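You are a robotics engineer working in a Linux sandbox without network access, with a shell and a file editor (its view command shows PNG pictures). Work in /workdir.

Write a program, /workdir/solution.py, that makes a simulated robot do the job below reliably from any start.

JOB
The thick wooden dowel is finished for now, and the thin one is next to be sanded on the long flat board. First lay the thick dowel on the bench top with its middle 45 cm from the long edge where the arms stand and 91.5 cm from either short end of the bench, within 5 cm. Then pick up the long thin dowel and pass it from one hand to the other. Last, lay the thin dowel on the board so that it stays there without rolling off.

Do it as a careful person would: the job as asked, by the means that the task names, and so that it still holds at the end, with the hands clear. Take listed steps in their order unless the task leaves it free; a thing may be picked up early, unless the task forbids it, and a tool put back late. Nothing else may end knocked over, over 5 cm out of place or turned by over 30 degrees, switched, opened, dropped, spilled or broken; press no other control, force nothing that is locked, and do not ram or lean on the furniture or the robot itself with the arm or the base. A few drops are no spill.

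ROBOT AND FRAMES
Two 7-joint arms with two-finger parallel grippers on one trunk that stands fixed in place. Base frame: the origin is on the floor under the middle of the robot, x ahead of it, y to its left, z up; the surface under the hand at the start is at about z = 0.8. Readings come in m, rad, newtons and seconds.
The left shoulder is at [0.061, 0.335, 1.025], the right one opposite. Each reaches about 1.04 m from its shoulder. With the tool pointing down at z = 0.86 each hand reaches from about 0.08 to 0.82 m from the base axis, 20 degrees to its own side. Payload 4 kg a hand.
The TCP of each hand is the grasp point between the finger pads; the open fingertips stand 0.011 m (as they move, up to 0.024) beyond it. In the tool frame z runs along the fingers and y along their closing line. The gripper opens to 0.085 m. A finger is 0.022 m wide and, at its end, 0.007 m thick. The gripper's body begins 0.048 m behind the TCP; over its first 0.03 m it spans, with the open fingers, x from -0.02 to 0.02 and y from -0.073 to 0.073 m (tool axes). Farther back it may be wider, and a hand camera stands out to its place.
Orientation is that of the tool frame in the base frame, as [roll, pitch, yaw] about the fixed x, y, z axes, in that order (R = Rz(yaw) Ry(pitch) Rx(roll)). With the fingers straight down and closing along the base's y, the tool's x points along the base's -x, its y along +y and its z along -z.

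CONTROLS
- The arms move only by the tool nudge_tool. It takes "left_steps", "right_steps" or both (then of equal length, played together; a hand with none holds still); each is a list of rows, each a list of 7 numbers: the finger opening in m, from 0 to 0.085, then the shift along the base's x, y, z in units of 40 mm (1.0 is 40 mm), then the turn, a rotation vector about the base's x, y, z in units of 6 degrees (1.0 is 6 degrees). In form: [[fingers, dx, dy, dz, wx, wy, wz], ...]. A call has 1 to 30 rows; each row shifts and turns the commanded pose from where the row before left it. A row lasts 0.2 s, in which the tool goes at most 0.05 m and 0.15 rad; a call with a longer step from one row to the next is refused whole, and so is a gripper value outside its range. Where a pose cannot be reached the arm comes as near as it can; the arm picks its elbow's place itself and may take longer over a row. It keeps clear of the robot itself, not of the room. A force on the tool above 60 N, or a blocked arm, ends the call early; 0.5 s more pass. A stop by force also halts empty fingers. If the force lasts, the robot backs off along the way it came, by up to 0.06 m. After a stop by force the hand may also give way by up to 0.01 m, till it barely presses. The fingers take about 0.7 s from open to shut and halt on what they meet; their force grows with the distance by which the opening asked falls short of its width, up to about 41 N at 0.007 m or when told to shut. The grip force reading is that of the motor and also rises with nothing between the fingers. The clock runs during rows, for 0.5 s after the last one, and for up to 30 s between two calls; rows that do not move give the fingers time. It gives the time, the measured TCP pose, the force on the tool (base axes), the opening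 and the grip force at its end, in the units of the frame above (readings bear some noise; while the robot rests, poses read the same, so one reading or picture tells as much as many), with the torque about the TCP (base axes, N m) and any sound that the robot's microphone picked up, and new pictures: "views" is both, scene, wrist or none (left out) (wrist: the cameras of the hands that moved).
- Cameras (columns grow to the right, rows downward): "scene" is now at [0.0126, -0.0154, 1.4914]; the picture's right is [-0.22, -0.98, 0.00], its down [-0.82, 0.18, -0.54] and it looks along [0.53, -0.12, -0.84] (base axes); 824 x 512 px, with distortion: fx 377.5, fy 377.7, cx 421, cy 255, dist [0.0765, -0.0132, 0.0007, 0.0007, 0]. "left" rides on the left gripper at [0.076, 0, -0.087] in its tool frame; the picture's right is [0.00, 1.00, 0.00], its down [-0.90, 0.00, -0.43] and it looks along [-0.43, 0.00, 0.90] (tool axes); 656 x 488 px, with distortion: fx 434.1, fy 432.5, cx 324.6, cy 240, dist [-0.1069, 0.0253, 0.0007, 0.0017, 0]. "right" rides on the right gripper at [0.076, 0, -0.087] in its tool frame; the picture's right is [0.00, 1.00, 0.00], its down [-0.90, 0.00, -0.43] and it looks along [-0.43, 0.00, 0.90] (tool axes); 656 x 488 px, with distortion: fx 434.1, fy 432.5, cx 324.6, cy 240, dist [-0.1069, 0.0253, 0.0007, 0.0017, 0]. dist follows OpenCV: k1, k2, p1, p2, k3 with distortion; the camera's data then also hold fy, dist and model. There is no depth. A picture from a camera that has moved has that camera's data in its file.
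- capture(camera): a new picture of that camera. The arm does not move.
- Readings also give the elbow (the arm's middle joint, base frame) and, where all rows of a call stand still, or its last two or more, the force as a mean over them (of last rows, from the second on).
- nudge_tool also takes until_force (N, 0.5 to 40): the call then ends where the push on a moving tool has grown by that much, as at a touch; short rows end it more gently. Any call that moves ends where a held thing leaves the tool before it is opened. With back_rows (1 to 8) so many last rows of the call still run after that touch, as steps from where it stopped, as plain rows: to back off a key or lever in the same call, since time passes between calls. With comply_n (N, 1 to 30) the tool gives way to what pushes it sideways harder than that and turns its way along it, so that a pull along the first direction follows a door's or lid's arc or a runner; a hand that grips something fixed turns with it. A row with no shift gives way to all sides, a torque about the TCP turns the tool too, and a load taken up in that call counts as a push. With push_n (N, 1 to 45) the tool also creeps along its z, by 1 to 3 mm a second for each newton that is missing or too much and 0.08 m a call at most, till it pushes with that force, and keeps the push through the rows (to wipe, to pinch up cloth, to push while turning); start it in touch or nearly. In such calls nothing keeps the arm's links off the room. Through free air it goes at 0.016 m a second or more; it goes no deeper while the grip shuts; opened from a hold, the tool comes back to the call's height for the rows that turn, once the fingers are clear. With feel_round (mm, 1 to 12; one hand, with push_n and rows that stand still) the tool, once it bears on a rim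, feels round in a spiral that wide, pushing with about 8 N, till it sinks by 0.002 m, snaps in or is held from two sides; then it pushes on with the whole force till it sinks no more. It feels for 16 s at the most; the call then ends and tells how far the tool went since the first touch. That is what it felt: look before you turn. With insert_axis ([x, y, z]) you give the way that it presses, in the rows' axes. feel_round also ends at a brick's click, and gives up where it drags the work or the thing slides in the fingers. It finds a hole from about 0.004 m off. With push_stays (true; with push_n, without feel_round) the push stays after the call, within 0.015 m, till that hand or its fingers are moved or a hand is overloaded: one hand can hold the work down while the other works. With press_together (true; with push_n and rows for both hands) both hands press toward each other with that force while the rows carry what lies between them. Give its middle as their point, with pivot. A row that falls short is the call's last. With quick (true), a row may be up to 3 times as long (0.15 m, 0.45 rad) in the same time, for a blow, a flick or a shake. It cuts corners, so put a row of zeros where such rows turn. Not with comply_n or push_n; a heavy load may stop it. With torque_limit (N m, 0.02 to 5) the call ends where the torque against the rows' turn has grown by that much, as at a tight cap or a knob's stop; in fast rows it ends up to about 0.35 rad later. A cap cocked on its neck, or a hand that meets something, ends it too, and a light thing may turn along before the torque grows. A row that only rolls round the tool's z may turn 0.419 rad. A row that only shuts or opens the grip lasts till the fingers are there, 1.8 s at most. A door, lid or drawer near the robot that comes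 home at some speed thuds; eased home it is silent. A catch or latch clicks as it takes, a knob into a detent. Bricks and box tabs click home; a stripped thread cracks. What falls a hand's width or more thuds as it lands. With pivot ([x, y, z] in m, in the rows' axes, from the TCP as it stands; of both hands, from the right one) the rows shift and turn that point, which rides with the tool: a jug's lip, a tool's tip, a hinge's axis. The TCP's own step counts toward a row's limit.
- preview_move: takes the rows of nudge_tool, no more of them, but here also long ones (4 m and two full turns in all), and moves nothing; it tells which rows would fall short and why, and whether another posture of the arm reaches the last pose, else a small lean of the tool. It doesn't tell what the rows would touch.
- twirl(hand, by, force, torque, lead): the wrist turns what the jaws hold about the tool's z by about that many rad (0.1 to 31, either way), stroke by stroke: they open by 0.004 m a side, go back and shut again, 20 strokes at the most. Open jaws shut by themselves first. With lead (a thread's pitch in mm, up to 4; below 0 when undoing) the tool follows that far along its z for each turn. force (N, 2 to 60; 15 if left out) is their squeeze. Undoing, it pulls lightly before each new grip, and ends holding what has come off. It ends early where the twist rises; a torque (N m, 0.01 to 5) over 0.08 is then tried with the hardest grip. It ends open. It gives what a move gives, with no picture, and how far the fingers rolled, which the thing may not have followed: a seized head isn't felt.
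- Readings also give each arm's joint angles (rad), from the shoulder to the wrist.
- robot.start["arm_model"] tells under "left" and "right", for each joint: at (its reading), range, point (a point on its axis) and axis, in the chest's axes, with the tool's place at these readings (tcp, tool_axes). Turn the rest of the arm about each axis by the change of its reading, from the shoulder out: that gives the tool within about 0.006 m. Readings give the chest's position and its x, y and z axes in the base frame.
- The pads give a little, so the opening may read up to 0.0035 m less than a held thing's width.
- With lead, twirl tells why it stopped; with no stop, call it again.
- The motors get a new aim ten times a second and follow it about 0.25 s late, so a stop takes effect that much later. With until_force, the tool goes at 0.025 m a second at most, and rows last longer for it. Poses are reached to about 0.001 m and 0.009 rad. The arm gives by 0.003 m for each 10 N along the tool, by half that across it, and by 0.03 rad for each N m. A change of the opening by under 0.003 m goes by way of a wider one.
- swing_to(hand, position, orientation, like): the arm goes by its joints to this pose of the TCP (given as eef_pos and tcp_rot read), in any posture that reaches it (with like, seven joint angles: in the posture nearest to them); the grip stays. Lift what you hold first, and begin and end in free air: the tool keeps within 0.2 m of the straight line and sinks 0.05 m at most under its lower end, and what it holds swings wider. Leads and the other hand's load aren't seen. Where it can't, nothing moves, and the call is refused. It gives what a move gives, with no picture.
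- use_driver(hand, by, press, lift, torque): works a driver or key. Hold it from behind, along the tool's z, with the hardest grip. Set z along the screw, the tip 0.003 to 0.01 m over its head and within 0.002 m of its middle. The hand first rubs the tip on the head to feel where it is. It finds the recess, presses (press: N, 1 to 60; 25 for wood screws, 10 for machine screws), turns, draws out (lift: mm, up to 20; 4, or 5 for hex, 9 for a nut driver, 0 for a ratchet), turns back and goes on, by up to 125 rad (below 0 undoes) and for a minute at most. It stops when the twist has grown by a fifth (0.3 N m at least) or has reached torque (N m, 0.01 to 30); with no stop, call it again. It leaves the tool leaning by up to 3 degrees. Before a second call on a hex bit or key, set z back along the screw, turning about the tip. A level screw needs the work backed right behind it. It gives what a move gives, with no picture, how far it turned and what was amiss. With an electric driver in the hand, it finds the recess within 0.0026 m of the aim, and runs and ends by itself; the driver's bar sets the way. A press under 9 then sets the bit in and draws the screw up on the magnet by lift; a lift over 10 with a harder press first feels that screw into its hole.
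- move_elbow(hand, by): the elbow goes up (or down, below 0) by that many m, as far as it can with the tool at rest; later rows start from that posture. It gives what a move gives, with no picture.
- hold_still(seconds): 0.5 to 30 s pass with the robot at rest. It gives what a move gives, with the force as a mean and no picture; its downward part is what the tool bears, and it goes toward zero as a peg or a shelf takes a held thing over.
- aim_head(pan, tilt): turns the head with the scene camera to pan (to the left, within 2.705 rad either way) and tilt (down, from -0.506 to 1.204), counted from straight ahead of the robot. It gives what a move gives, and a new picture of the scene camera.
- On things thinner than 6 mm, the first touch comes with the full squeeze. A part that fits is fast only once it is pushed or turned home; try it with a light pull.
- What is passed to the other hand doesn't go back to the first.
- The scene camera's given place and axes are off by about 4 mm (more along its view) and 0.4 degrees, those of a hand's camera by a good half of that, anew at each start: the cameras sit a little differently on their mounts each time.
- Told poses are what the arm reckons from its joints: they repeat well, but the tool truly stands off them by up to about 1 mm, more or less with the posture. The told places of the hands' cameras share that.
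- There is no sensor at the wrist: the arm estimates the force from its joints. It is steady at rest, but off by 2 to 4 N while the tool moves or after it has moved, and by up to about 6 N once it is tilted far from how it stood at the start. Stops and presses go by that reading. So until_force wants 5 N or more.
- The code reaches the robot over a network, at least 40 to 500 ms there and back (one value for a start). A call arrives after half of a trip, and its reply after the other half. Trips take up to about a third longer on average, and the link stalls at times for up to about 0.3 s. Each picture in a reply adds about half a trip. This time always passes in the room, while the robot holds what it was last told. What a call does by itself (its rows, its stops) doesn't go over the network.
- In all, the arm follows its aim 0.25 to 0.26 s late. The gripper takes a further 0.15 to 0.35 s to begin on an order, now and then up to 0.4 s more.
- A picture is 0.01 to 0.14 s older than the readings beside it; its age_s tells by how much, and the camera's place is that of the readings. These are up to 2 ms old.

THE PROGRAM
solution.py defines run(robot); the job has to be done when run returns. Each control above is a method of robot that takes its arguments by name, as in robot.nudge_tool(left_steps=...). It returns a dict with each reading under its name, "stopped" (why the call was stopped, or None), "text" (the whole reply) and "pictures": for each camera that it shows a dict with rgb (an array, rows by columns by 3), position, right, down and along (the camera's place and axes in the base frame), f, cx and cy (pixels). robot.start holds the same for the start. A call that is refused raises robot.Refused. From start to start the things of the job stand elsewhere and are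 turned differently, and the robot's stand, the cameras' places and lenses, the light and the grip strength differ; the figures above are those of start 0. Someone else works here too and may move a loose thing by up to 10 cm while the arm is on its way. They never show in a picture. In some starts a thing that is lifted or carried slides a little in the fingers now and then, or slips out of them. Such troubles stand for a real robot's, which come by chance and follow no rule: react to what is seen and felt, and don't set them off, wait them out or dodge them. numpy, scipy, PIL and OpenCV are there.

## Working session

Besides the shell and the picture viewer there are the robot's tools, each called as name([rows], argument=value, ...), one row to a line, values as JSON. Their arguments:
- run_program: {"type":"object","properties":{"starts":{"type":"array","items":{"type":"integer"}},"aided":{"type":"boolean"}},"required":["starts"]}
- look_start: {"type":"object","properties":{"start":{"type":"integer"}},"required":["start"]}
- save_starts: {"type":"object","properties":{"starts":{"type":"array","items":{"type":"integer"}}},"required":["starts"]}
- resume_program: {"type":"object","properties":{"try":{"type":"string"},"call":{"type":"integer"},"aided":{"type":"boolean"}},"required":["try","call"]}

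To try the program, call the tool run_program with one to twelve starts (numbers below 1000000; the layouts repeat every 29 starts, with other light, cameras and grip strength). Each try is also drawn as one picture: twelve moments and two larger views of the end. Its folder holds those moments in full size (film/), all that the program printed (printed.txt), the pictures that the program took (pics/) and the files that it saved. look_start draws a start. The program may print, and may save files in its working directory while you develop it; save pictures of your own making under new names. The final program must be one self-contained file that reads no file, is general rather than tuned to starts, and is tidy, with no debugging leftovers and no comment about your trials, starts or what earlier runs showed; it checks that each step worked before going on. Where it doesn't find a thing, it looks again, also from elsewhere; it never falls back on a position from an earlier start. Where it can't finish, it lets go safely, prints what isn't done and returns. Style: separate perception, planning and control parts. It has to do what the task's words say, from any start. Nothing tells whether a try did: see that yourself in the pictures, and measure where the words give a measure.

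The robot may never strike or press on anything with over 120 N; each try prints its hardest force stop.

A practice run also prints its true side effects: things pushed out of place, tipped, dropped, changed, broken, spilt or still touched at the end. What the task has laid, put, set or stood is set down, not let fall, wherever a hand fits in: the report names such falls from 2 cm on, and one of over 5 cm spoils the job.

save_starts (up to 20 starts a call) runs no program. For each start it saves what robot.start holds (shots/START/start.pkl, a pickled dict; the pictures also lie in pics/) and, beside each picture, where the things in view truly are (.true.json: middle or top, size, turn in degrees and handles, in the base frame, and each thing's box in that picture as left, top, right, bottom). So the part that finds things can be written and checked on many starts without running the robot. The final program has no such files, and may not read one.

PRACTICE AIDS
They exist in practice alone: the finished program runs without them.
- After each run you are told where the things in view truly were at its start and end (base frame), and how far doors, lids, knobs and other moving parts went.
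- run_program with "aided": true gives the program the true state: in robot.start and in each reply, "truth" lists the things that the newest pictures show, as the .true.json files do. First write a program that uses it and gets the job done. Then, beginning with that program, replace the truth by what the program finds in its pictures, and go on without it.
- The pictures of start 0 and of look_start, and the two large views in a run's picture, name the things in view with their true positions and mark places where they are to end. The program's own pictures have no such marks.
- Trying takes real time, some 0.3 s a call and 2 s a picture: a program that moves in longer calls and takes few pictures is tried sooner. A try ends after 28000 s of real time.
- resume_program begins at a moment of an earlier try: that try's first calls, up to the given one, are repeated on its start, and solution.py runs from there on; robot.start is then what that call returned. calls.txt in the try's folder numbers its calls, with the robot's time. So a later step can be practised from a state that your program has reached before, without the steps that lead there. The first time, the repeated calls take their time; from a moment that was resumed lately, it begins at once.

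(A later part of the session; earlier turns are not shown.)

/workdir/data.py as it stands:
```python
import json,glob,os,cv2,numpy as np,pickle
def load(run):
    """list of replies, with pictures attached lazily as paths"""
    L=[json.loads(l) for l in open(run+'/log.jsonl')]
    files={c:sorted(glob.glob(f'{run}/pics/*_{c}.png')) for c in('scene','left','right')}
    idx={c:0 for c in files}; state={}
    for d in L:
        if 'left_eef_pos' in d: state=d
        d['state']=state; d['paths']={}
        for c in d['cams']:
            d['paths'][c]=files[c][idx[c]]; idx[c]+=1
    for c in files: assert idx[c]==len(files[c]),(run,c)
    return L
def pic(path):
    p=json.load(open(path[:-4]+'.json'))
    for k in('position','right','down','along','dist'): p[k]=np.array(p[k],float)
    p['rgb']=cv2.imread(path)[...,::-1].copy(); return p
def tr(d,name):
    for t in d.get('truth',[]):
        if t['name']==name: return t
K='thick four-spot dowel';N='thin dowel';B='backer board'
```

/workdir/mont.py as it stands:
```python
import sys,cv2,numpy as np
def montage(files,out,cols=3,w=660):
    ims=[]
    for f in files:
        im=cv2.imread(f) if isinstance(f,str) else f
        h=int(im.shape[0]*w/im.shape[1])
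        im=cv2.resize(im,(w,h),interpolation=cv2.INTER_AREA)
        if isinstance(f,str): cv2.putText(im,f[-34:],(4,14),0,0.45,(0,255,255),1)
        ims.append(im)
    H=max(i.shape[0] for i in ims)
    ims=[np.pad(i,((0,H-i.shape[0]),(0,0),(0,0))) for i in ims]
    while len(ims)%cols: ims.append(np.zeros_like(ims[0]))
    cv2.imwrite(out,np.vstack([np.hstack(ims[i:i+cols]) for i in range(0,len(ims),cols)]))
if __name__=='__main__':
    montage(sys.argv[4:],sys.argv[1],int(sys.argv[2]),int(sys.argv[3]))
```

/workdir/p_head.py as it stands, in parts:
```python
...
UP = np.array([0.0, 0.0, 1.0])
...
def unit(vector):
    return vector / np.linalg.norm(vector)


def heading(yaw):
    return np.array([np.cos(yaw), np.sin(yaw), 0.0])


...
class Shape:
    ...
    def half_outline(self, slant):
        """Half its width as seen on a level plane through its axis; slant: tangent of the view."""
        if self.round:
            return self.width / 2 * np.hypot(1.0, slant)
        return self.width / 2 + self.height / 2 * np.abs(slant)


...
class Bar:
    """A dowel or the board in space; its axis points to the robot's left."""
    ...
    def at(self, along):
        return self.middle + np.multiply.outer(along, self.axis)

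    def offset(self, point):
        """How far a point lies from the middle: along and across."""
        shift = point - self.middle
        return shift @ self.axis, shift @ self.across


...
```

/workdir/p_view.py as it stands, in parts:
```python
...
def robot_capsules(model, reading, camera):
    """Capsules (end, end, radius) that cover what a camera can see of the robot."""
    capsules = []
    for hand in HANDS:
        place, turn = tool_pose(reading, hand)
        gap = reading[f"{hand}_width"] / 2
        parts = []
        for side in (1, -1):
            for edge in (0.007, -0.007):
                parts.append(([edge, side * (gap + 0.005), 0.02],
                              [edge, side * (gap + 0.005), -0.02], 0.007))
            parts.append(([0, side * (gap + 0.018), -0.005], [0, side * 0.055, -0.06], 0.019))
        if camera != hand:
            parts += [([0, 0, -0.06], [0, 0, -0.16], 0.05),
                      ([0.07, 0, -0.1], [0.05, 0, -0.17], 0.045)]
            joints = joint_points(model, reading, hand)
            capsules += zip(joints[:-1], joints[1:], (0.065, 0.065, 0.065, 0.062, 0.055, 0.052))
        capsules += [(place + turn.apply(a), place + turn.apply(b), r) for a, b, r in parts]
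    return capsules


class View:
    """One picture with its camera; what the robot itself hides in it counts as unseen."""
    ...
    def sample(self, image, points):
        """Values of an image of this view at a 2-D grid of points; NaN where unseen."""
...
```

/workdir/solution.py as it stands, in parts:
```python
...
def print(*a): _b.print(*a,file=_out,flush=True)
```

View /workdir/v/m1.png

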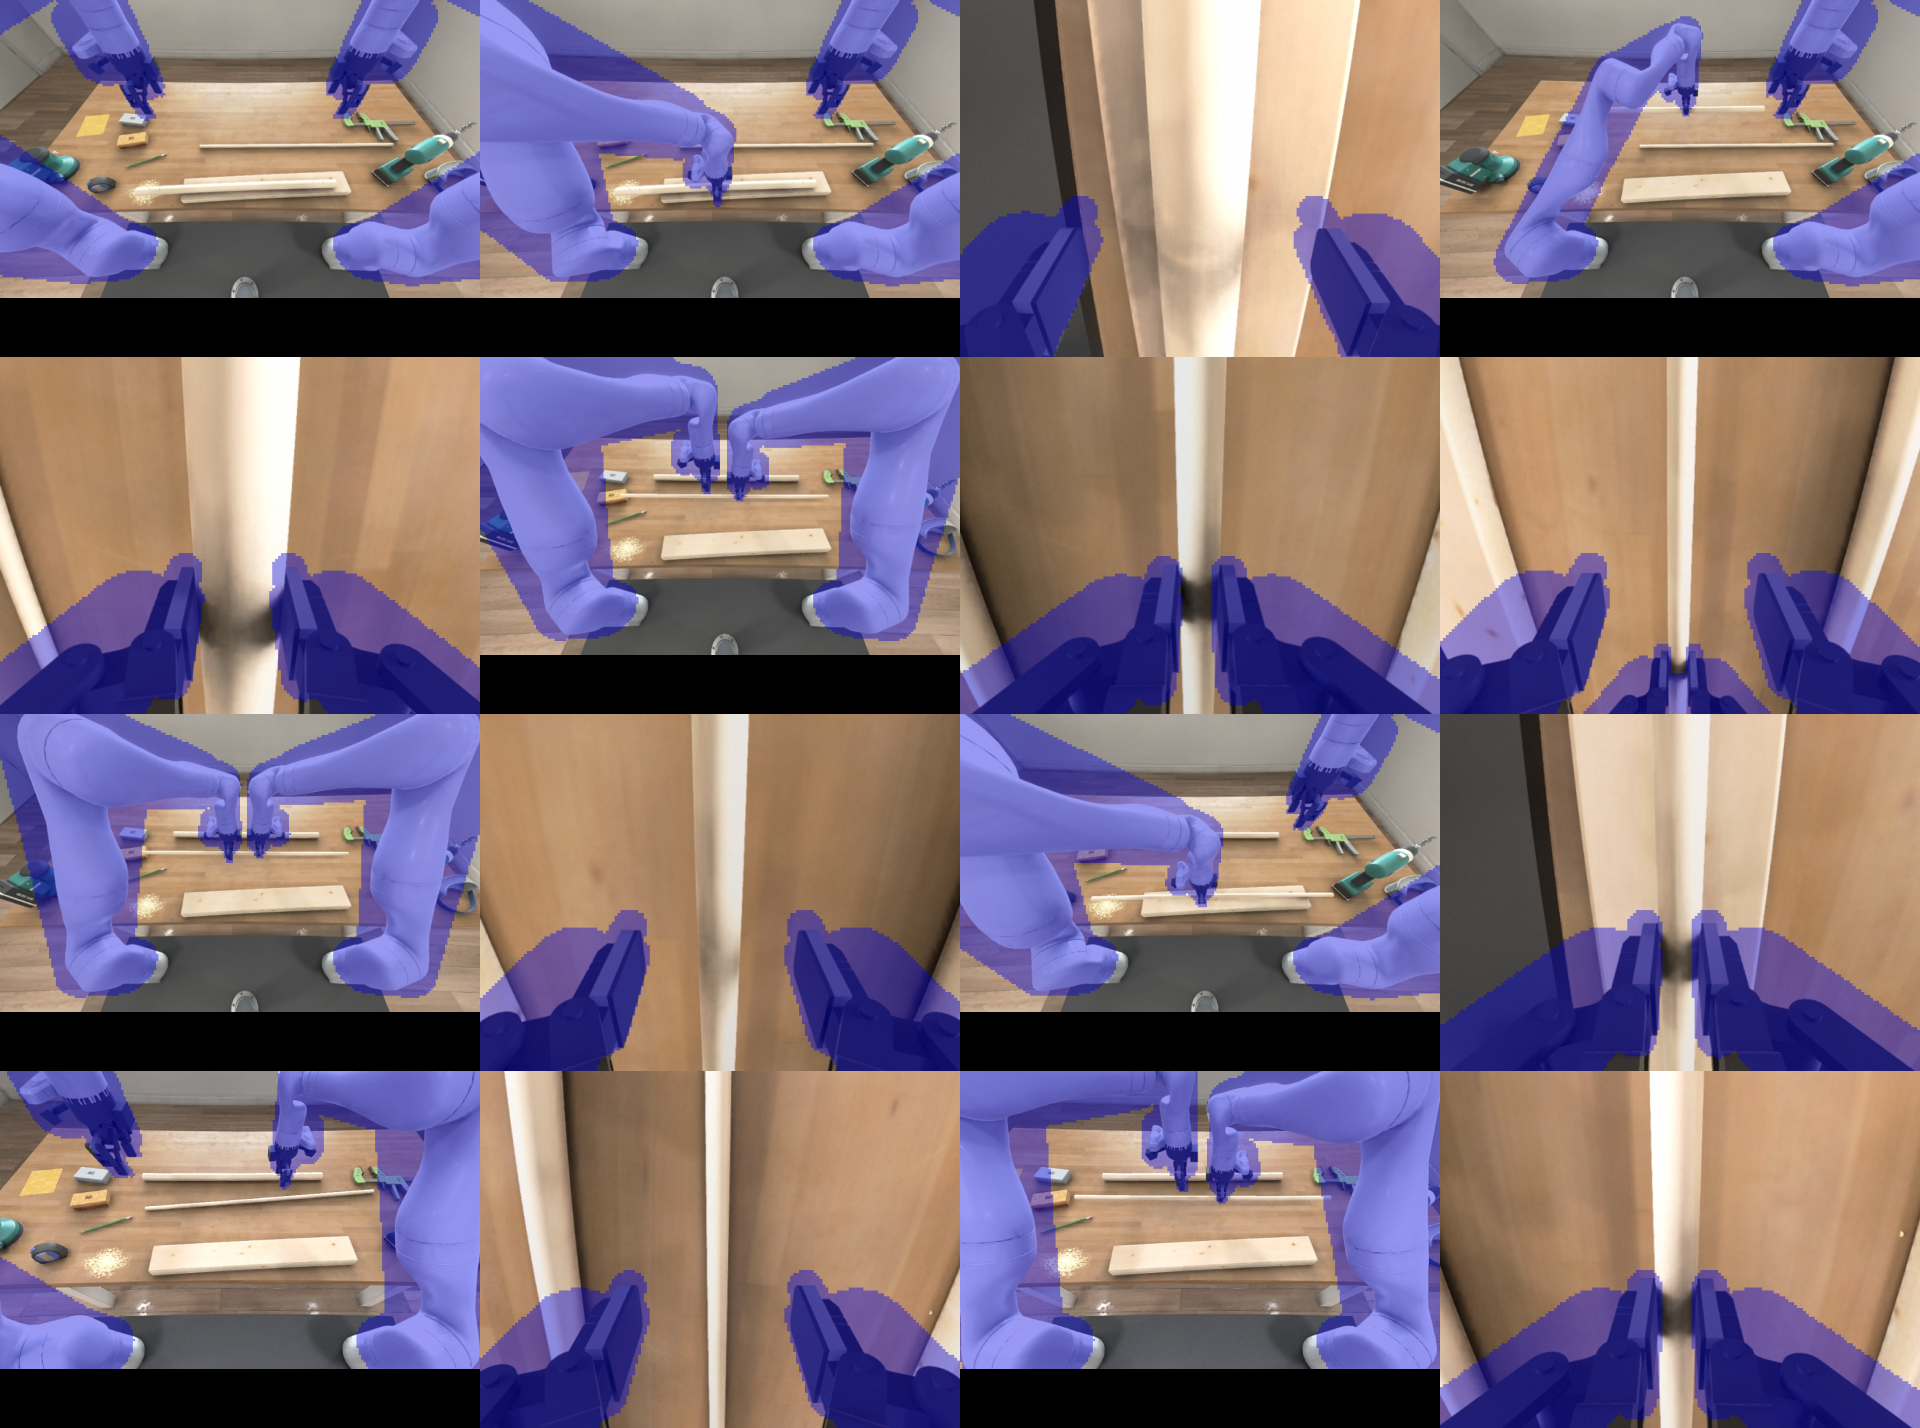

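```bash
cd /workdir; python3 - <<'E'
import re
s=open('p_view.py').read()
s=s.replace("""            capsules += zip(joints[:-1], joints[1:], (0.065, 0.065, 0.065, 0.062, 0.055, 0.052))""","""            joints[0] -= 0.05 * UP
            capsules += zip(joints[:-1], joints[1:], (0.062, 0.06, 0.06, 0.06, 0.052, 0.05))""")
open('p_view.py','w').write(s)
E
cat p_head.py p_view.py > percep.py; python3 -c "import matplotlib; print(matplotlib.__version__)"
cat >> data.py <<'E'
def view(P,L,d,c):
    p=pic(d['paths'][c]); return P.View(c,p,P.robot_capsules(L[0]['arm_model'],d['state'],c))
def tbar(P,t):
    sh={K:P.THICK,N:P.THIN,B:P.BOARD}[t['name']]
    return P.Bar(sh,np.array(t['centre']),P.heading(np.radians(t['yaw']%180)))
def plot(curves,lo,hi,title,W=480,H=300):
    im=np.full((H,W,3),255,np.uint8); rng=np.random.default_rng(1)
    for c in curves:
        col=rng.integers(0,200,3).tolist()
        x=np.linspace(0,W-1,len(c)); y=(hi-c)/(hi-lo)*H; ok=np.isfinite(y)
        cv2.polylines(im,[np.c_[x[ok],y[ok]].astype(np.int32)],False,col,1,cv2.LINE_AA)
    cv2.line(im,(W//2,0),(W//2,H),(200,200,200)); cv2.putText(im,title+f' [{lo},{hi}]',(4,14),0,.5,(0,0,0)); cv2.rectangle(im,(0,0),(W-1,H-1),0)
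    return im
E
python3 - <<'E' 2>&1 | grep -v Warn | grep -v nanm
import percep as P, numpy as np, glob
from data import *
from mont import montage
from collections import defaultdict
cur=defaultdict(list)
for run in sorted(glob.glob('runs/00[45]_*')):
    if run.endswith('t7'): continue
    L=load(run); ds=[d for d in L if d['tag']=='survey' and d['cams']]
    sc=ds[-1]; V={'scene':view(P,L,sc,'scene'),'left':view(P,L,ds[0],'left')}
    V['hov']=view(P,L,[d for d in L if d['tag'].startswith('hover thick')][0],'left')
    for c,v in V.items():
        for n in (K,N,B):
            if c=='hov' and n!=K: continue
            b=tbar(P,tr(sc,n))
            pts=b.at(np.linspace(-.25,.15,50))[:,None]+np.linspace(-.08,.08,161)[None,:,None]*b.across
            cur[c+' '+n].append(np.nanmean(v.sample(v.pale,pts),0))
    bt=np.array(tr(sc,'bench top')['top'])
    for name,p0,al,ac,v in (('near',bt+[-.29,0,0],[0,.6,0],[1,0,0],V['scene']),('nearL',bt+[-.29,0,0],[0,.6,0],[1,0,0],V['left']),('leftend',bt+[.25,.915,0],[.25,0,0],[0,-1,0],view(P,L,ds[1],'scene')),('rightend',bt+[.25,-.915,0],[.25,0,0],[0,1,0],view(P,L,ds[2],'scene'))):
        pts=p0+np.linspace(-1,1,100)[:,None,None]*np.array(al)+np.linspace(-.08,.08,161)[None,:,None]*np.array(ac)
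        c=np.nanmean(v.sample(v.colour,pts),0)
        cur[name+' R'].append(c[:,0]-np.nanmean(c[100:,0])); cur[name+' R-B'].append((c[:,0]-c[:,2])-np.nanmean((c[:,0]-c[:,2])[100:]))
montage([plot(c,*((1.8,3) if k.split()[0] in('scene','left','hov') else (-1,.4)),k) for k,c in cur.items()],'v/m1.png',4,480)
E
```

```text
Traceback (most recent call last):
  File "<stdin>", line 14, in <module>
  File "/workdir/data.py", line 25, in tbar
    sh={K:P.THICK,N:P.THIN,B:P.BOARD}[t['name']]
                                      ~^^^^^^^^
TypeError: 'NoneType' object is not subscriptableTraceback (most recent call last):
  File "<string>", line 1, in <module>
    import matplotlib; print(matplotlib.__version__)
    ^^^^^^^^^^^^^^^^^
ModuleNotFoundError: No module named 'matplotlib'
```

View /workdir/v/m1.png

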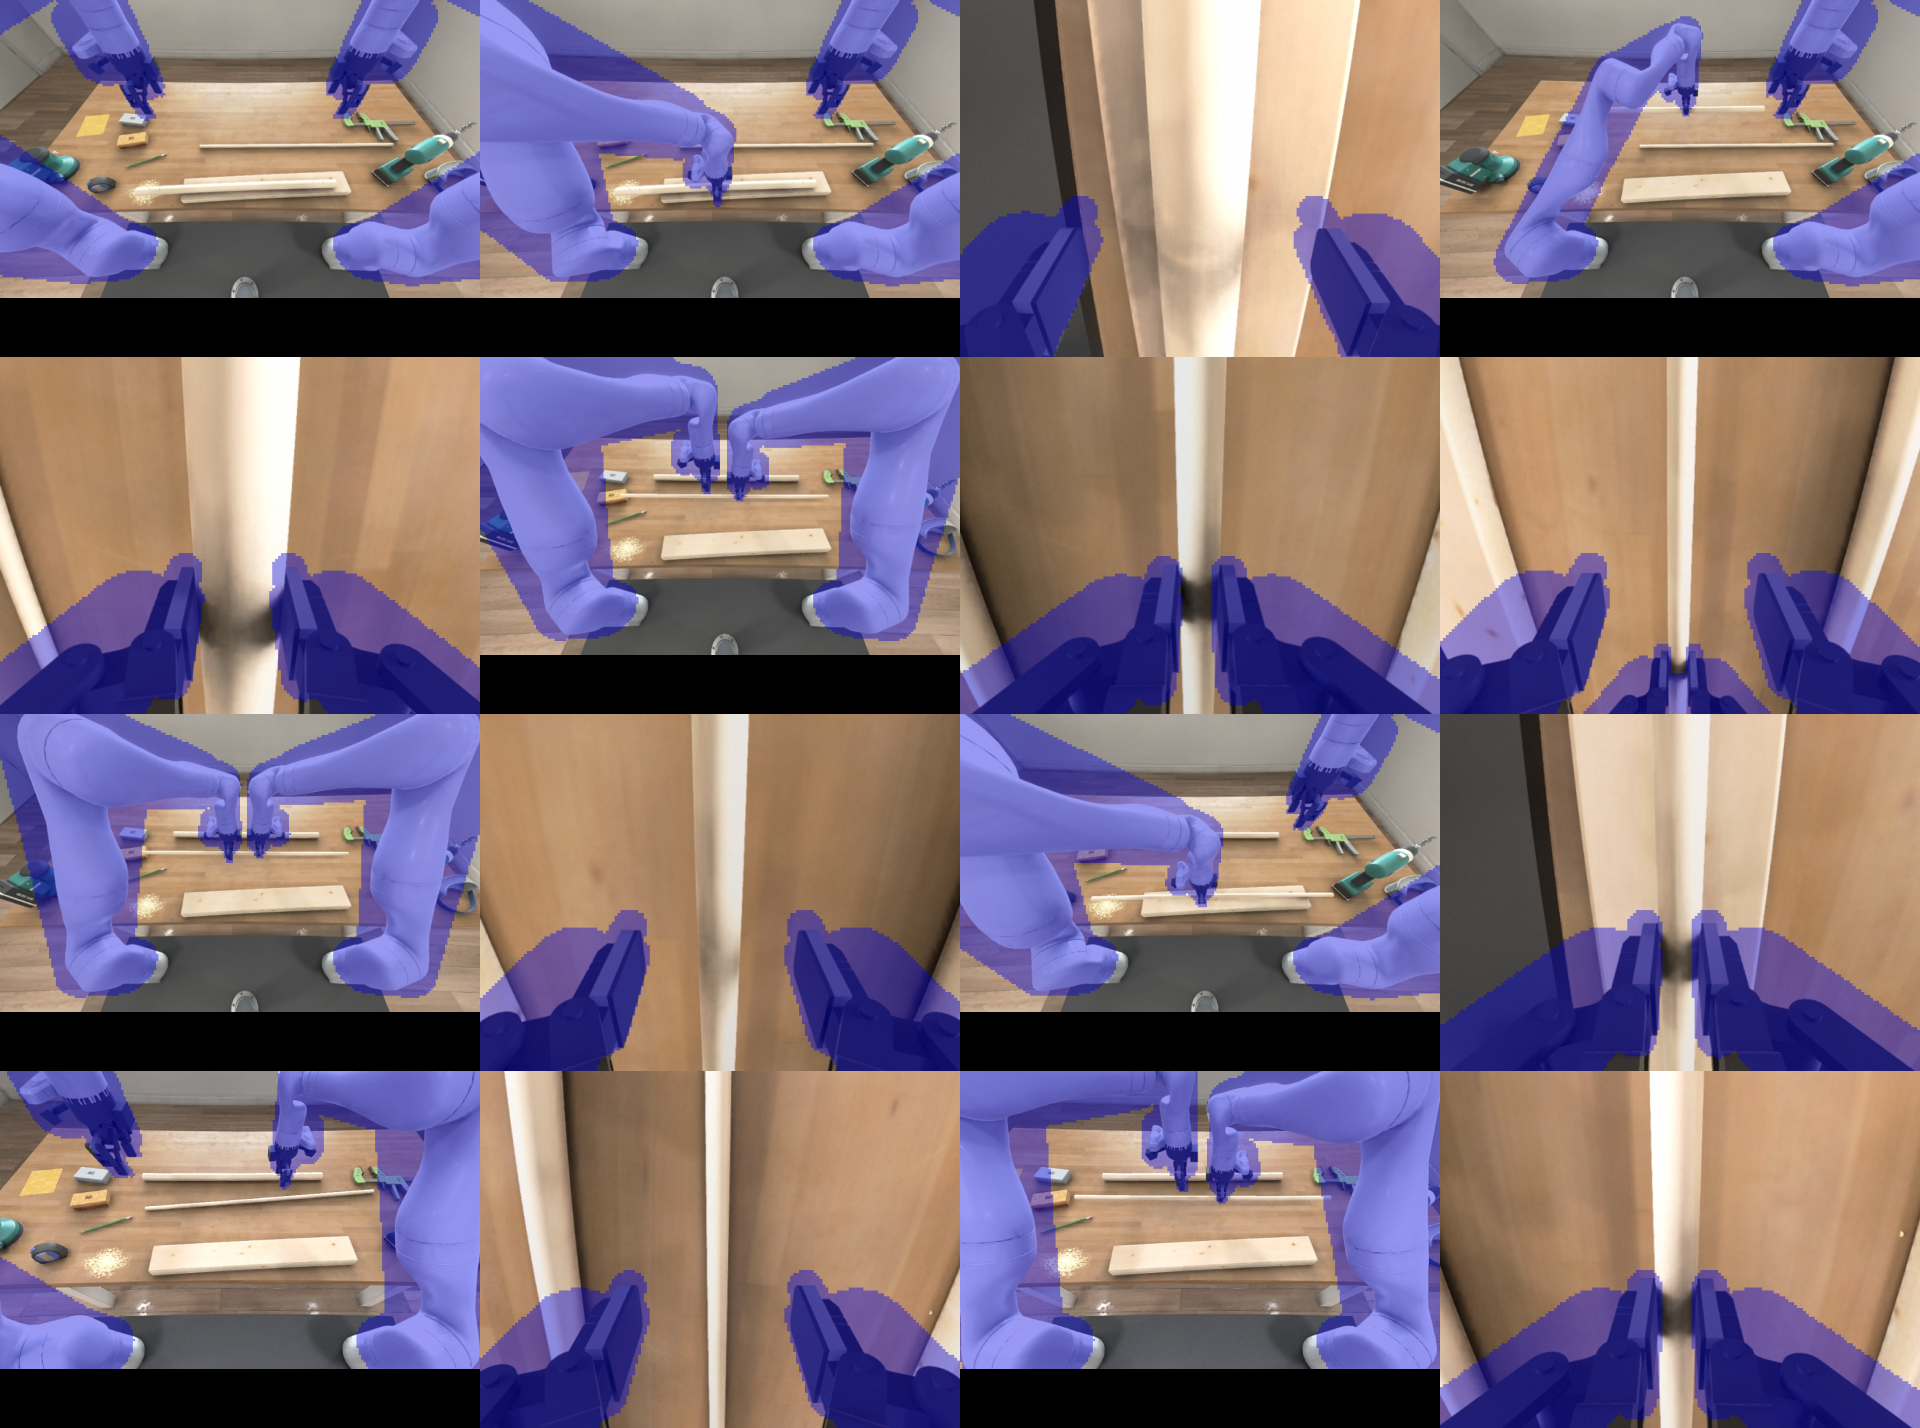

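```bash
cd /workdir; python3 - <<'E'
s=open('data.py').read()
s=s.replace("        d['state']=state; d['paths']={}","        d['state']=state; d['paths']={}\n        known.update({t['name']:t for t in d.get('truth',[])}); d['known']=dict(known)").replace("state={}\n","state={}; known={}\n",1)
s=s.replace("""    for t in d.get('truth',[]):
        if t['name']==name: return t""","""    return d['known'].get(name)""")
s=s.replace("B='backer board'","B='backer board top'").replace("np.array(t['centre']),","np.array(t['centre']) if 'centre' in t else np.array(t['top'])-[0,0,.019],")
open('data.py','w').write(s)
E
python3 -W ignore - <<'E'
import percep as P, numpy as np, glob
from data import *
from mont import montage
from collections import defaultdict
cur=defaultdict(list)
for run in sorted(glob.glob('runs/00[45]_*')):
    if run.endswith('t7'): continue
    L=load(run); ds=[d for d in L if d['tag']=='survey' and d['cams']]
    sc=ds[-1]; V={'scene':view(P,L,sc,'scene'),'left':view(P,L,ds[0],'left')}
    V['hov']=view(P,L,[d for d in L if d['tag'].startswith('hover thick')][0],'left')
    for c,v in V.items():
        for n in (K,N,B):
            if c=='hov' and n!=K: continue
            b=tbar(P,tr(sc,n))
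            pts=b.at(np.linspace(-.25,.15,50))[:,None]+np.linspace(-.08,.08,161)[None,:,None]*b.across
            cur[c+' '+n].append(np.nanmean(v.sample(v.pale,pts),0))
    bt=np.array(tr(sc,'bench top')['top'])
    for name,p0,al,ac,v in (('near',bt+[-.29,0,0],[0,.6,0],[1,0,0],V['scene']),('nearL',bt+[-.29,0,0],[0,.6,0],[1,0,0],V['left']),('leftend',bt+[.25,.915,0],[.25,0,0],[0,-1,0],view(P,L,ds[1],'scene')),('rightend',bt+[.25,-.915,0],[.25,0,0],[0,1,0],view(P,L,ds[2],'scene'))):
        pts=p0+np.linspace(-1,1,100)[:,None,None]*np.array(al)+np.linspace(-.08,.08,161)[None,:,None]*np.array(ac)
        c=np.nanmean(v.sample(v.colour,pts),0)
        cur[name+' R'].append(c[:,0]-np.nanmean(c[100:,0])); cur[name+' R-B'].append((c[:,0]-c[:,2])-np.nanmean((c[:,0]-c[:,2])[100:]))
montage([plot(c,*((1.8,3) if k.split()[0] in('scene','left','hov') else (-1,.4)),k) for k,c in cur.items()],'v/m2.png',4,480)
E
```

```text
(no output)
```

View /workdir/v/m2.png

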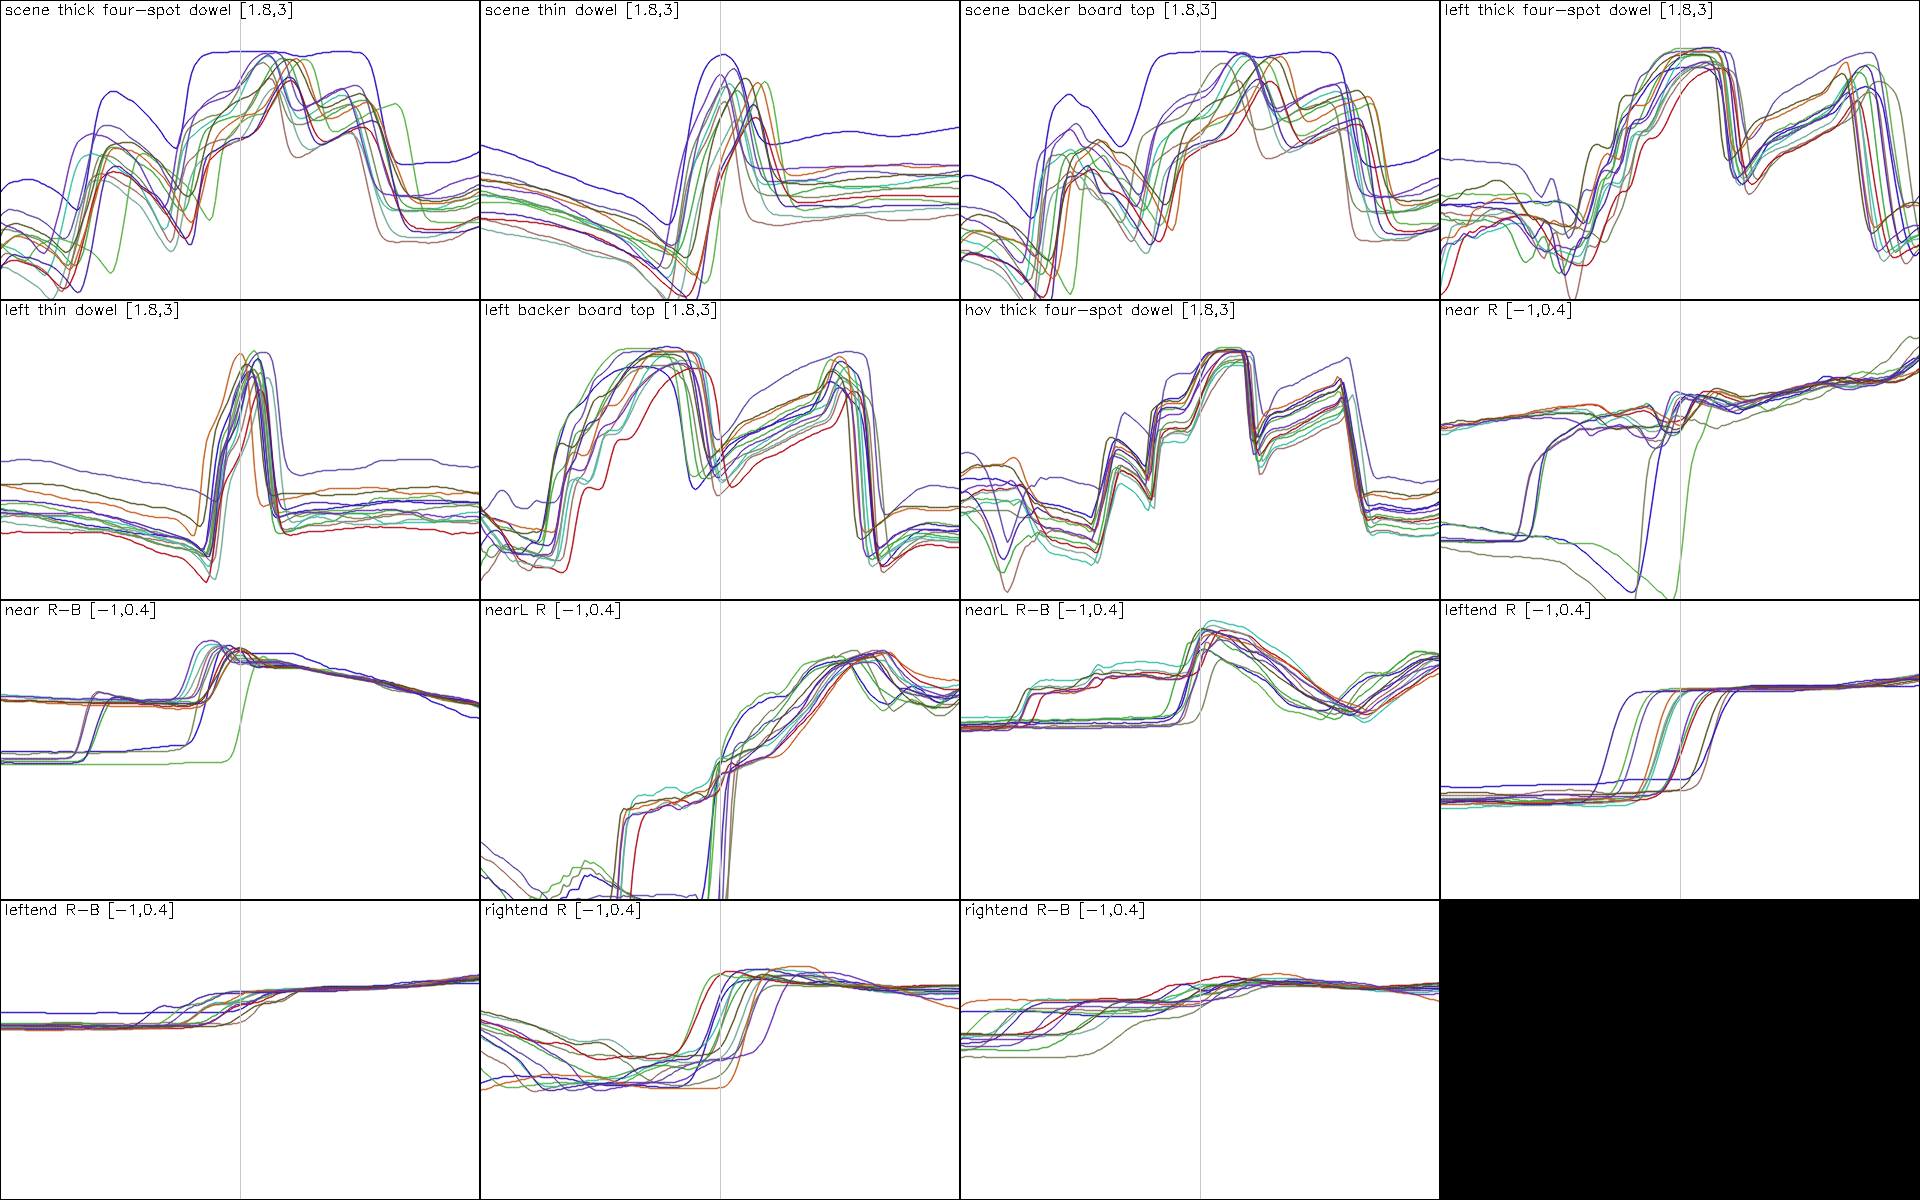

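```bash
cd /workdir; cat > p_find.py <<'E'


def level_grid(origin, axis, along, across):
    """Points of a plane through origin: rows along axis, columns level and square to it."""
    sideways = unit(np.cross(axis, UP))
    return origin + along[:, None, None] * axis + across[None, :, None] * sideways


def rise(values, reach):
    """Change over 2 * reach columns, centred."""
    out = np.full_like(values, np.nan)
    out[:, reach:-reach] = values[:, 2 * reach:] - values[:, :-2 * reach]
    return out


def view_slant(view, origin, axis, across=0.0):
    """Tangent of the angle at which a camera looks across a line."""
    sideways = unit(np.cross(axis, UP))
    sight = origin - view.origin
    return (sight @ sideways + across) / -(sight @ np.cross(sideways, axis))


def outline_evidence(view, shape, origin, axis, along, across):
    """For each grid point: positive if a bar's axis seems to pass there, 0 if unseen."""
    step = across[1] - across[0]
    pale = view.sample(view.pale, level_grid(origin, axis, along, across))
    slope = rise(cv2.blur(pale, (1, 1)), 2)
    seen = np.isfinite(slope)
    slope = np.nan_to_num(slope)
    half = shape.half_outline(view_slant(view, origin, axis, across)) / step
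    strength, both_seen = 1.0, True
    for side in (-1, 1):
        fall = -side * slope
        crest = np.where(fall >= maximum_filter1d(fall, 3, axis=1), fall, 0.0)
        columns = np.clip(np.round(np.arange(len(across)) + side * half), 0, len(across) - 1).astype(int)
        strength = np.minimum(strength, maximum_filter1d(crest, 3, axis=1)[:, columns] / 0.16)
        both_seen = both_seen & seen[:, columns]
    slack = 5 if view.camera == "scene" else 3
    return np.where(both_seen, maximum_filter1d(strength, slack, axis=1) - 0.45, 0.0).astype(np.float32)


def sheared(image, lean):
    """The image with a line of that lean (columns per row) set upright about the middle row."""
    shear = np.float32([[1, lean, -lean * (image.shape[0] - 1) / 2], [0, 1, 0]])
    return cv2.warpAffine(image, shear, image.shape[::-1], flags=cv2.INTER_LINEAR | cv2.WARP_INVERSE_MAP)


def search_bar(views, shape, origin, axis, reach):
    """Best bar in a plane through origin, within 16 degrees of axis: (score, bar)."""
    along = np.arange(-reach[0] - shape.length / 2, reach[0] + shape.length / 2, 0.006)
    along -= along.mean()
    across = np.arange(-reach[1] - 0.18, reach[1] + 0.18, 0.002)
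    evidence = sum(outline_evidence(view, shape, origin, axis, along, across) for view in views)
    best = (-np.inf, None)
    for lean in np.arange(-0.288, 0.29, 0.008):
        rows = round(shape.length / np.hypot(1, lean) / 0.006)
        score = cv2.blur(sheared(evidence, lean * 3), (1, rows), borderType=cv2.BORDER_CONSTANT)
        row, column = np.unravel_index(np.argmax(score), score.shape)
        if score[row, column] > best[0]:
            sideways = unit(np.cross(axis, UP))
            middle = origin + along[row] * axis + (across[column] + lean * along[row]) * sideways
            best = (float(score[row, column]), Bar(shape, middle, unit(axis + lean * sideways)))
    return best
E
cat p_head.py p_view.py p_find.py > percep.py
cat > ev1.py <<'E'
import percep as P, numpy as np, glob, time,sys
from data import *
def err(b,t):
    a,c=t.offset(b.middle); return f'al{a*1000:5.0f} ac{c*1000:4.0f} yaw{np.degrees(b.yaw-t.yaw):5.1f}'
for run in sorted(glob.glob('runs/00[45]_*')):
    if run.endswith('t7'): continue
    L=load(run)
    for tag in('survey','survey2','final'):
        ds=[d for d in L if d['tag']==tag and d['cams']]
        V={}
        for d in ds:
            for c in d['cams']: V[c]=(d,c)
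        V=[view(P,L,*a) for a in V.values()]
        out=''
        for n in (K,N,B):
            t=tbar(P,tr(ds[-1],n)); t0=time.time()
            r=[P.search_bar(V,t.shape,np.array([.55,0,z+t.shape.height/2]),P.heading(np.pi/2),(.4,.4)) for z in (.8,.838)]
            k=int(t.middle[2]-t.shape.height/2>.82)
            out+=f'| {r[k][0]:.2f} other {r[1-k][0]:.2f} {err(r[k][1],t)} '
        print(run[9:],tag[-4:],out,f'{time.time()-t0:.2f}')
E
python3 -W ignore ev1.py
```

```text
start0 rvey | 0.00 other 0.00 al -855 ac-101 yaw 14.1 | 0.00 other 0.00 al -685 ac-237 yaw 19.1 | 0.00 other 0.00 al -691 ac-137 yaw 13.1  0.24
start0 vey2 | 0.00 other 0.00 al -824 ac-456 yaw 16.1 | 0.00 other 0.00 al -685 ac-237 yaw 19.1 | 0.00 other 0.00 al -691 ac-137 yaw 13.1  0.21
start0 inal | 0.00 other 0.00 al -824 ac-456 yaw 16.1 | 0.00 other 0.00 al -849 ac-108 yaw 13.1 | 0.00 other 0.00 al -691 ac-137 yaw 13.1  0.21
start3 rvey | 0.00 other 0.00 al -907 ac -53 yaw 14.1 | 0.00 other 0.00 al -867 ac-159 yaw 21.1 | 0.00 other 0.00 al -743 ac -90 yaw 13.1  0.21
start3 vey2 | 0.00 other 0.00 al -874 ac-405 yaw 16.1 | 0.00 other 0.00 al -867 ac-159 yaw 21.1 | 0.00 other 0.00 al -743 ac -90 yaw 13.1  0.21
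start3 inal | 0.00 other 0.00 al -874 ac-405 yaw 16.1 | 0.00 other 0.00 al -901 ac -61 yaw 13.1 | 0.00 other 0.00 al -743 ac -90 yaw 13.1  0.22
start1 rvey | 0.00 other 0.00 al -853 ac-151 yaw 14.1 | 0.00 other 0.00 al -778 ac-280 yaw 17.1 | 0.00 other 0.00 al -688 ac-187 yaw 13.1  0.22
start1 vey2 | 0.00 other 0.00 al -817 ac-521 yaw 15.1 | 0.00 other 0.00 al -778 ac-280 yaw 17.1 | 0.00 other 0.00 al -688 ac-187 yaw 13.1  0.23
start1 inal | 0.00 other 0.00 al -817 ac-521 yaw 15.1 | 0.00 other 0.00 al -846 ac-157 yaw 13.1 | 0.00 other 0.00 al -688 ac-187 yaw 13.1  0.23
start12 rvey | 0.00 other 0.00 al -857 ac -51 yaw 14.1 | 0.00 other 0.00 al -632 ac-233 yaw 15.1 | 0.00 other 0.00 al -693 ac -87 yaw 13.1  0.22
start12 vey2 | 0.00 other 0.00 al -824 ac-405 yaw 16.1 | 0.00 other 0.00 al -632 ac-233 yaw 15.1 | 0.00 other 0.00 al -693 ac -87 yaw 13.1  0.24
start12 inal | 0.00 other 0.00 al -824 ac-405 yaw 16.1 | 0.00 other 0.00 al -850 ac -58 yaw 13.1 | 0.00 other 0.00 al -693 ac -87 yaw 13.1  0.22
start13 rvey | 0.37 other 0.38 al -154 ac   3 yaw  0.7 | 0.32 other 0.30 al   63 ac-187 yaw  1.7 | 0.41 other 0.11 al   -5 ac   5 yaw  1.1  0.22
start13 vey2 | 0.37 other 0.37 al -103 ac   0 yaw -0.0 | 0.29 other 0.28 al    6 ac   7 yaw  0.4 | 0.41 other 0.10 al   -5 ac   5 yaw  1.1  0.24
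start13 inal | 0.38 other 0.37 al -103 ac   0 yaw -0.0 | 0.30 other 0.31 al -143 ac   6 yaw  0.7 | 0.41 other 0.03 al   -5 ac   5 yaw  1.1  0.19
start2 rvey | 0.37 other 0.36 al -154 ac  -0 yaw  1.2 | 0.31 other 0.30 al    6 ac  -1 yaw  0.6 | 0.42 other 0.17 al    7 ac  -1 yaw  1.1  0.24
start2 vey2 | 0.38 other 0.37 al -104 ac  -0 yaw  0.9 | 0.31 other 0.30 al    6 ac  -1 yaw  0.6 | 0.42 other 0.16 al    7 ac  -2 yaw  0.7  0.25
start2 inal | 0.38 other 0.37 al -104 ac  -0 yaw  0.9 | 0.31 other 0.32 al -142 ac   1 yaw  1.1 | 0.42 other 0.17 al    7 ac  -1 yaw  1.1  0.22
start25 rvey | 0.37 other 0.38 al -154 ac   9 yaw  1.7 | 0.31 other 0.31 al  -41 ac-221 yaw  8.2 | 0.41 other 0.07 al   -5 ac   8 yaw  1.6  0.17
start25 vey2 | 0.29 other 0.37 al -104 ac   6 yaw  0.9 | 0.31 other 0.31 al  -21 ac   9 yaw  0.9 | 0.41 other 0.00 al   -5 ac   8 yaw  1.6  0.21
start25 inal | 0.33 other 0.37 al -104 ac   6 yaw  0.9 | 0.29 other 0.30 al -143 ac   8 yaw  0.7 | 0.41 other 0.06 al  -11 ac   8 yaw  1.6  0.19
start26 rvey | 0.37 other 0.38 al -154 ac   2 yaw  1.2 | 0.31 other 0.29 al   34 ac-213 yaw  7.2 | 0.42 other 0.09 al    1 ac   1 yaw  1.1  0.22
start26 vey2 | 0.38 other 0.37 al -104 ac   1 yaw  0.5 | 0.30 other 0.29 al    7 ac   1 yaw  0.3 | 0.42 other 0.06 al    1 ac   1 yaw  1.1  0.21
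start26 inal | 0.38 other 0.37 al -104 ac   1 yaw  0.5 | 0.30 other 0.30 al -143 ac   3 yaw  1.1 | 0.42 other 0.06 al    7 ac   3 yaw  1.1  0.19
start4 rvey | 0.00 other 0.00 al -855 ac-101 yaw 14.1 | 0.00 other 0.00 al -681 ac-261 yaw 17.1 | 0.00 other 0.00 al -691 ac-137 yaw 13.1  0.20
start4 vey2 | 0.00 other 0.00 al -825 ac-455 yaw 16.1 | 0.00 other 0.00 al -681 ac-261 yaw 17.1 | 0.00 other 0.00 al -691 ac-137 yaw 13.1  0.23
start4 inal | 0.00 other 0.00 al -825 ac-455 yaw 16.1 | 0.00 other 0.00 al -850 ac-107 yaw 13.1 | 0.00 other 0.00 al -691 ac-137 yaw 13.1  0.22
start5 rvey | 0.00 other 0.16 al -855 ac-101 yaw 14.1 | 0.18 other 0.00 al -181 ac   8 yaw  0.6 | 0.17 other 0.00 al -182 ac  14 yaw  2.5  0.20
start5 vey2 | 0.16 other 0.00 al -297 ac  20 yaw  2.3 | 0.18 other 0.00 al -181 ac   8 yaw  0.6 | 0.17 other 0.00 al -182 ac  14 yaw  2.5  0.21
start5 inal | 0.16 other 0.00 al -297 ac  20 yaw  2.3 | 0.00 other 0.18 al -848 ac-108 yaw 13.1 | 0.17 other 0.00 al -182 ac  14 yaw  2.5  0.22
start6 rvey | 0.00 other 0.00 al -903 ac-153 yaw 14.1 | 0.00 other 0.00 al -839 ac-354 yaw 14.1 | 0.00 other 0.00 al -738 ac-190 yaw 13.1  0.22
start6 vey2 | 0.00 other 0.00 al -875 ac-505 yaw 16.1 | 0.00 other 0.00 al -839 ac-354 yaw 14.1 | 0.00 other 0.00 al -738 ac-190 yaw 13.1  0.18
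start6 inal | 0.00 other 0.00 al -875 ac-505 yaw 16.1 | 0.00 other 0.00 al -895 ac-161 yaw 13.1 | 0.00 other 0.00 al -738 ac-190 yaw 13.1  0.20
start8 rvey | 0.35 other 0.36 al -154 ac   9 yaw  1.7 | 0.32 other 0.31 al  -15 ac   8 yaw  0.9 | 0.37 other 0.13 al  -11 ac   8 yaw  1.6  0.27
start8 vey2 | 0.38 other 0.37 al -103 ac   5 yaw  1.4 | 0.32 other 0.31 al  -15 ac   8 yaw  0.9 | 0.38 other 0.01 al  -11 ac   7 yaw  1.1  0.27
start8 inal | 0.38 other 0.37 al -103 ac   5 yaw  1.4 | 0.26 other 0.27 al -144 ac   9 yaw  1.6 | 0.39 other 0.08 al  -11 ac   7 yaw  1.1  0.26
start9 rvey | 0.00 other 0.00 al -853 ac-151 yaw 14.1 | 0.00 other 0.00 al -739 ac-441 yaw 10.1 | 0.00 other 0.00 al -688 ac-187 yaw 13.1  0.19
start9 vey2 | 0.00 other 0.00 al -825 ac-506 yaw 16.1 | 0.00 other 0.00 al -739 ac-441 yaw 10.1 | 0.00 other 0.00 al -688 ac-187 yaw 13.1  0.19
start9 inal | 0.00 other 0.00 al -825 ac-506 yaw 16.1 | 0.00 other 0.00 al -846 ac-158 yaw 13.1 | 0.00 other 0.00 al -688 ac-187 yaw 13.1  0.23
```

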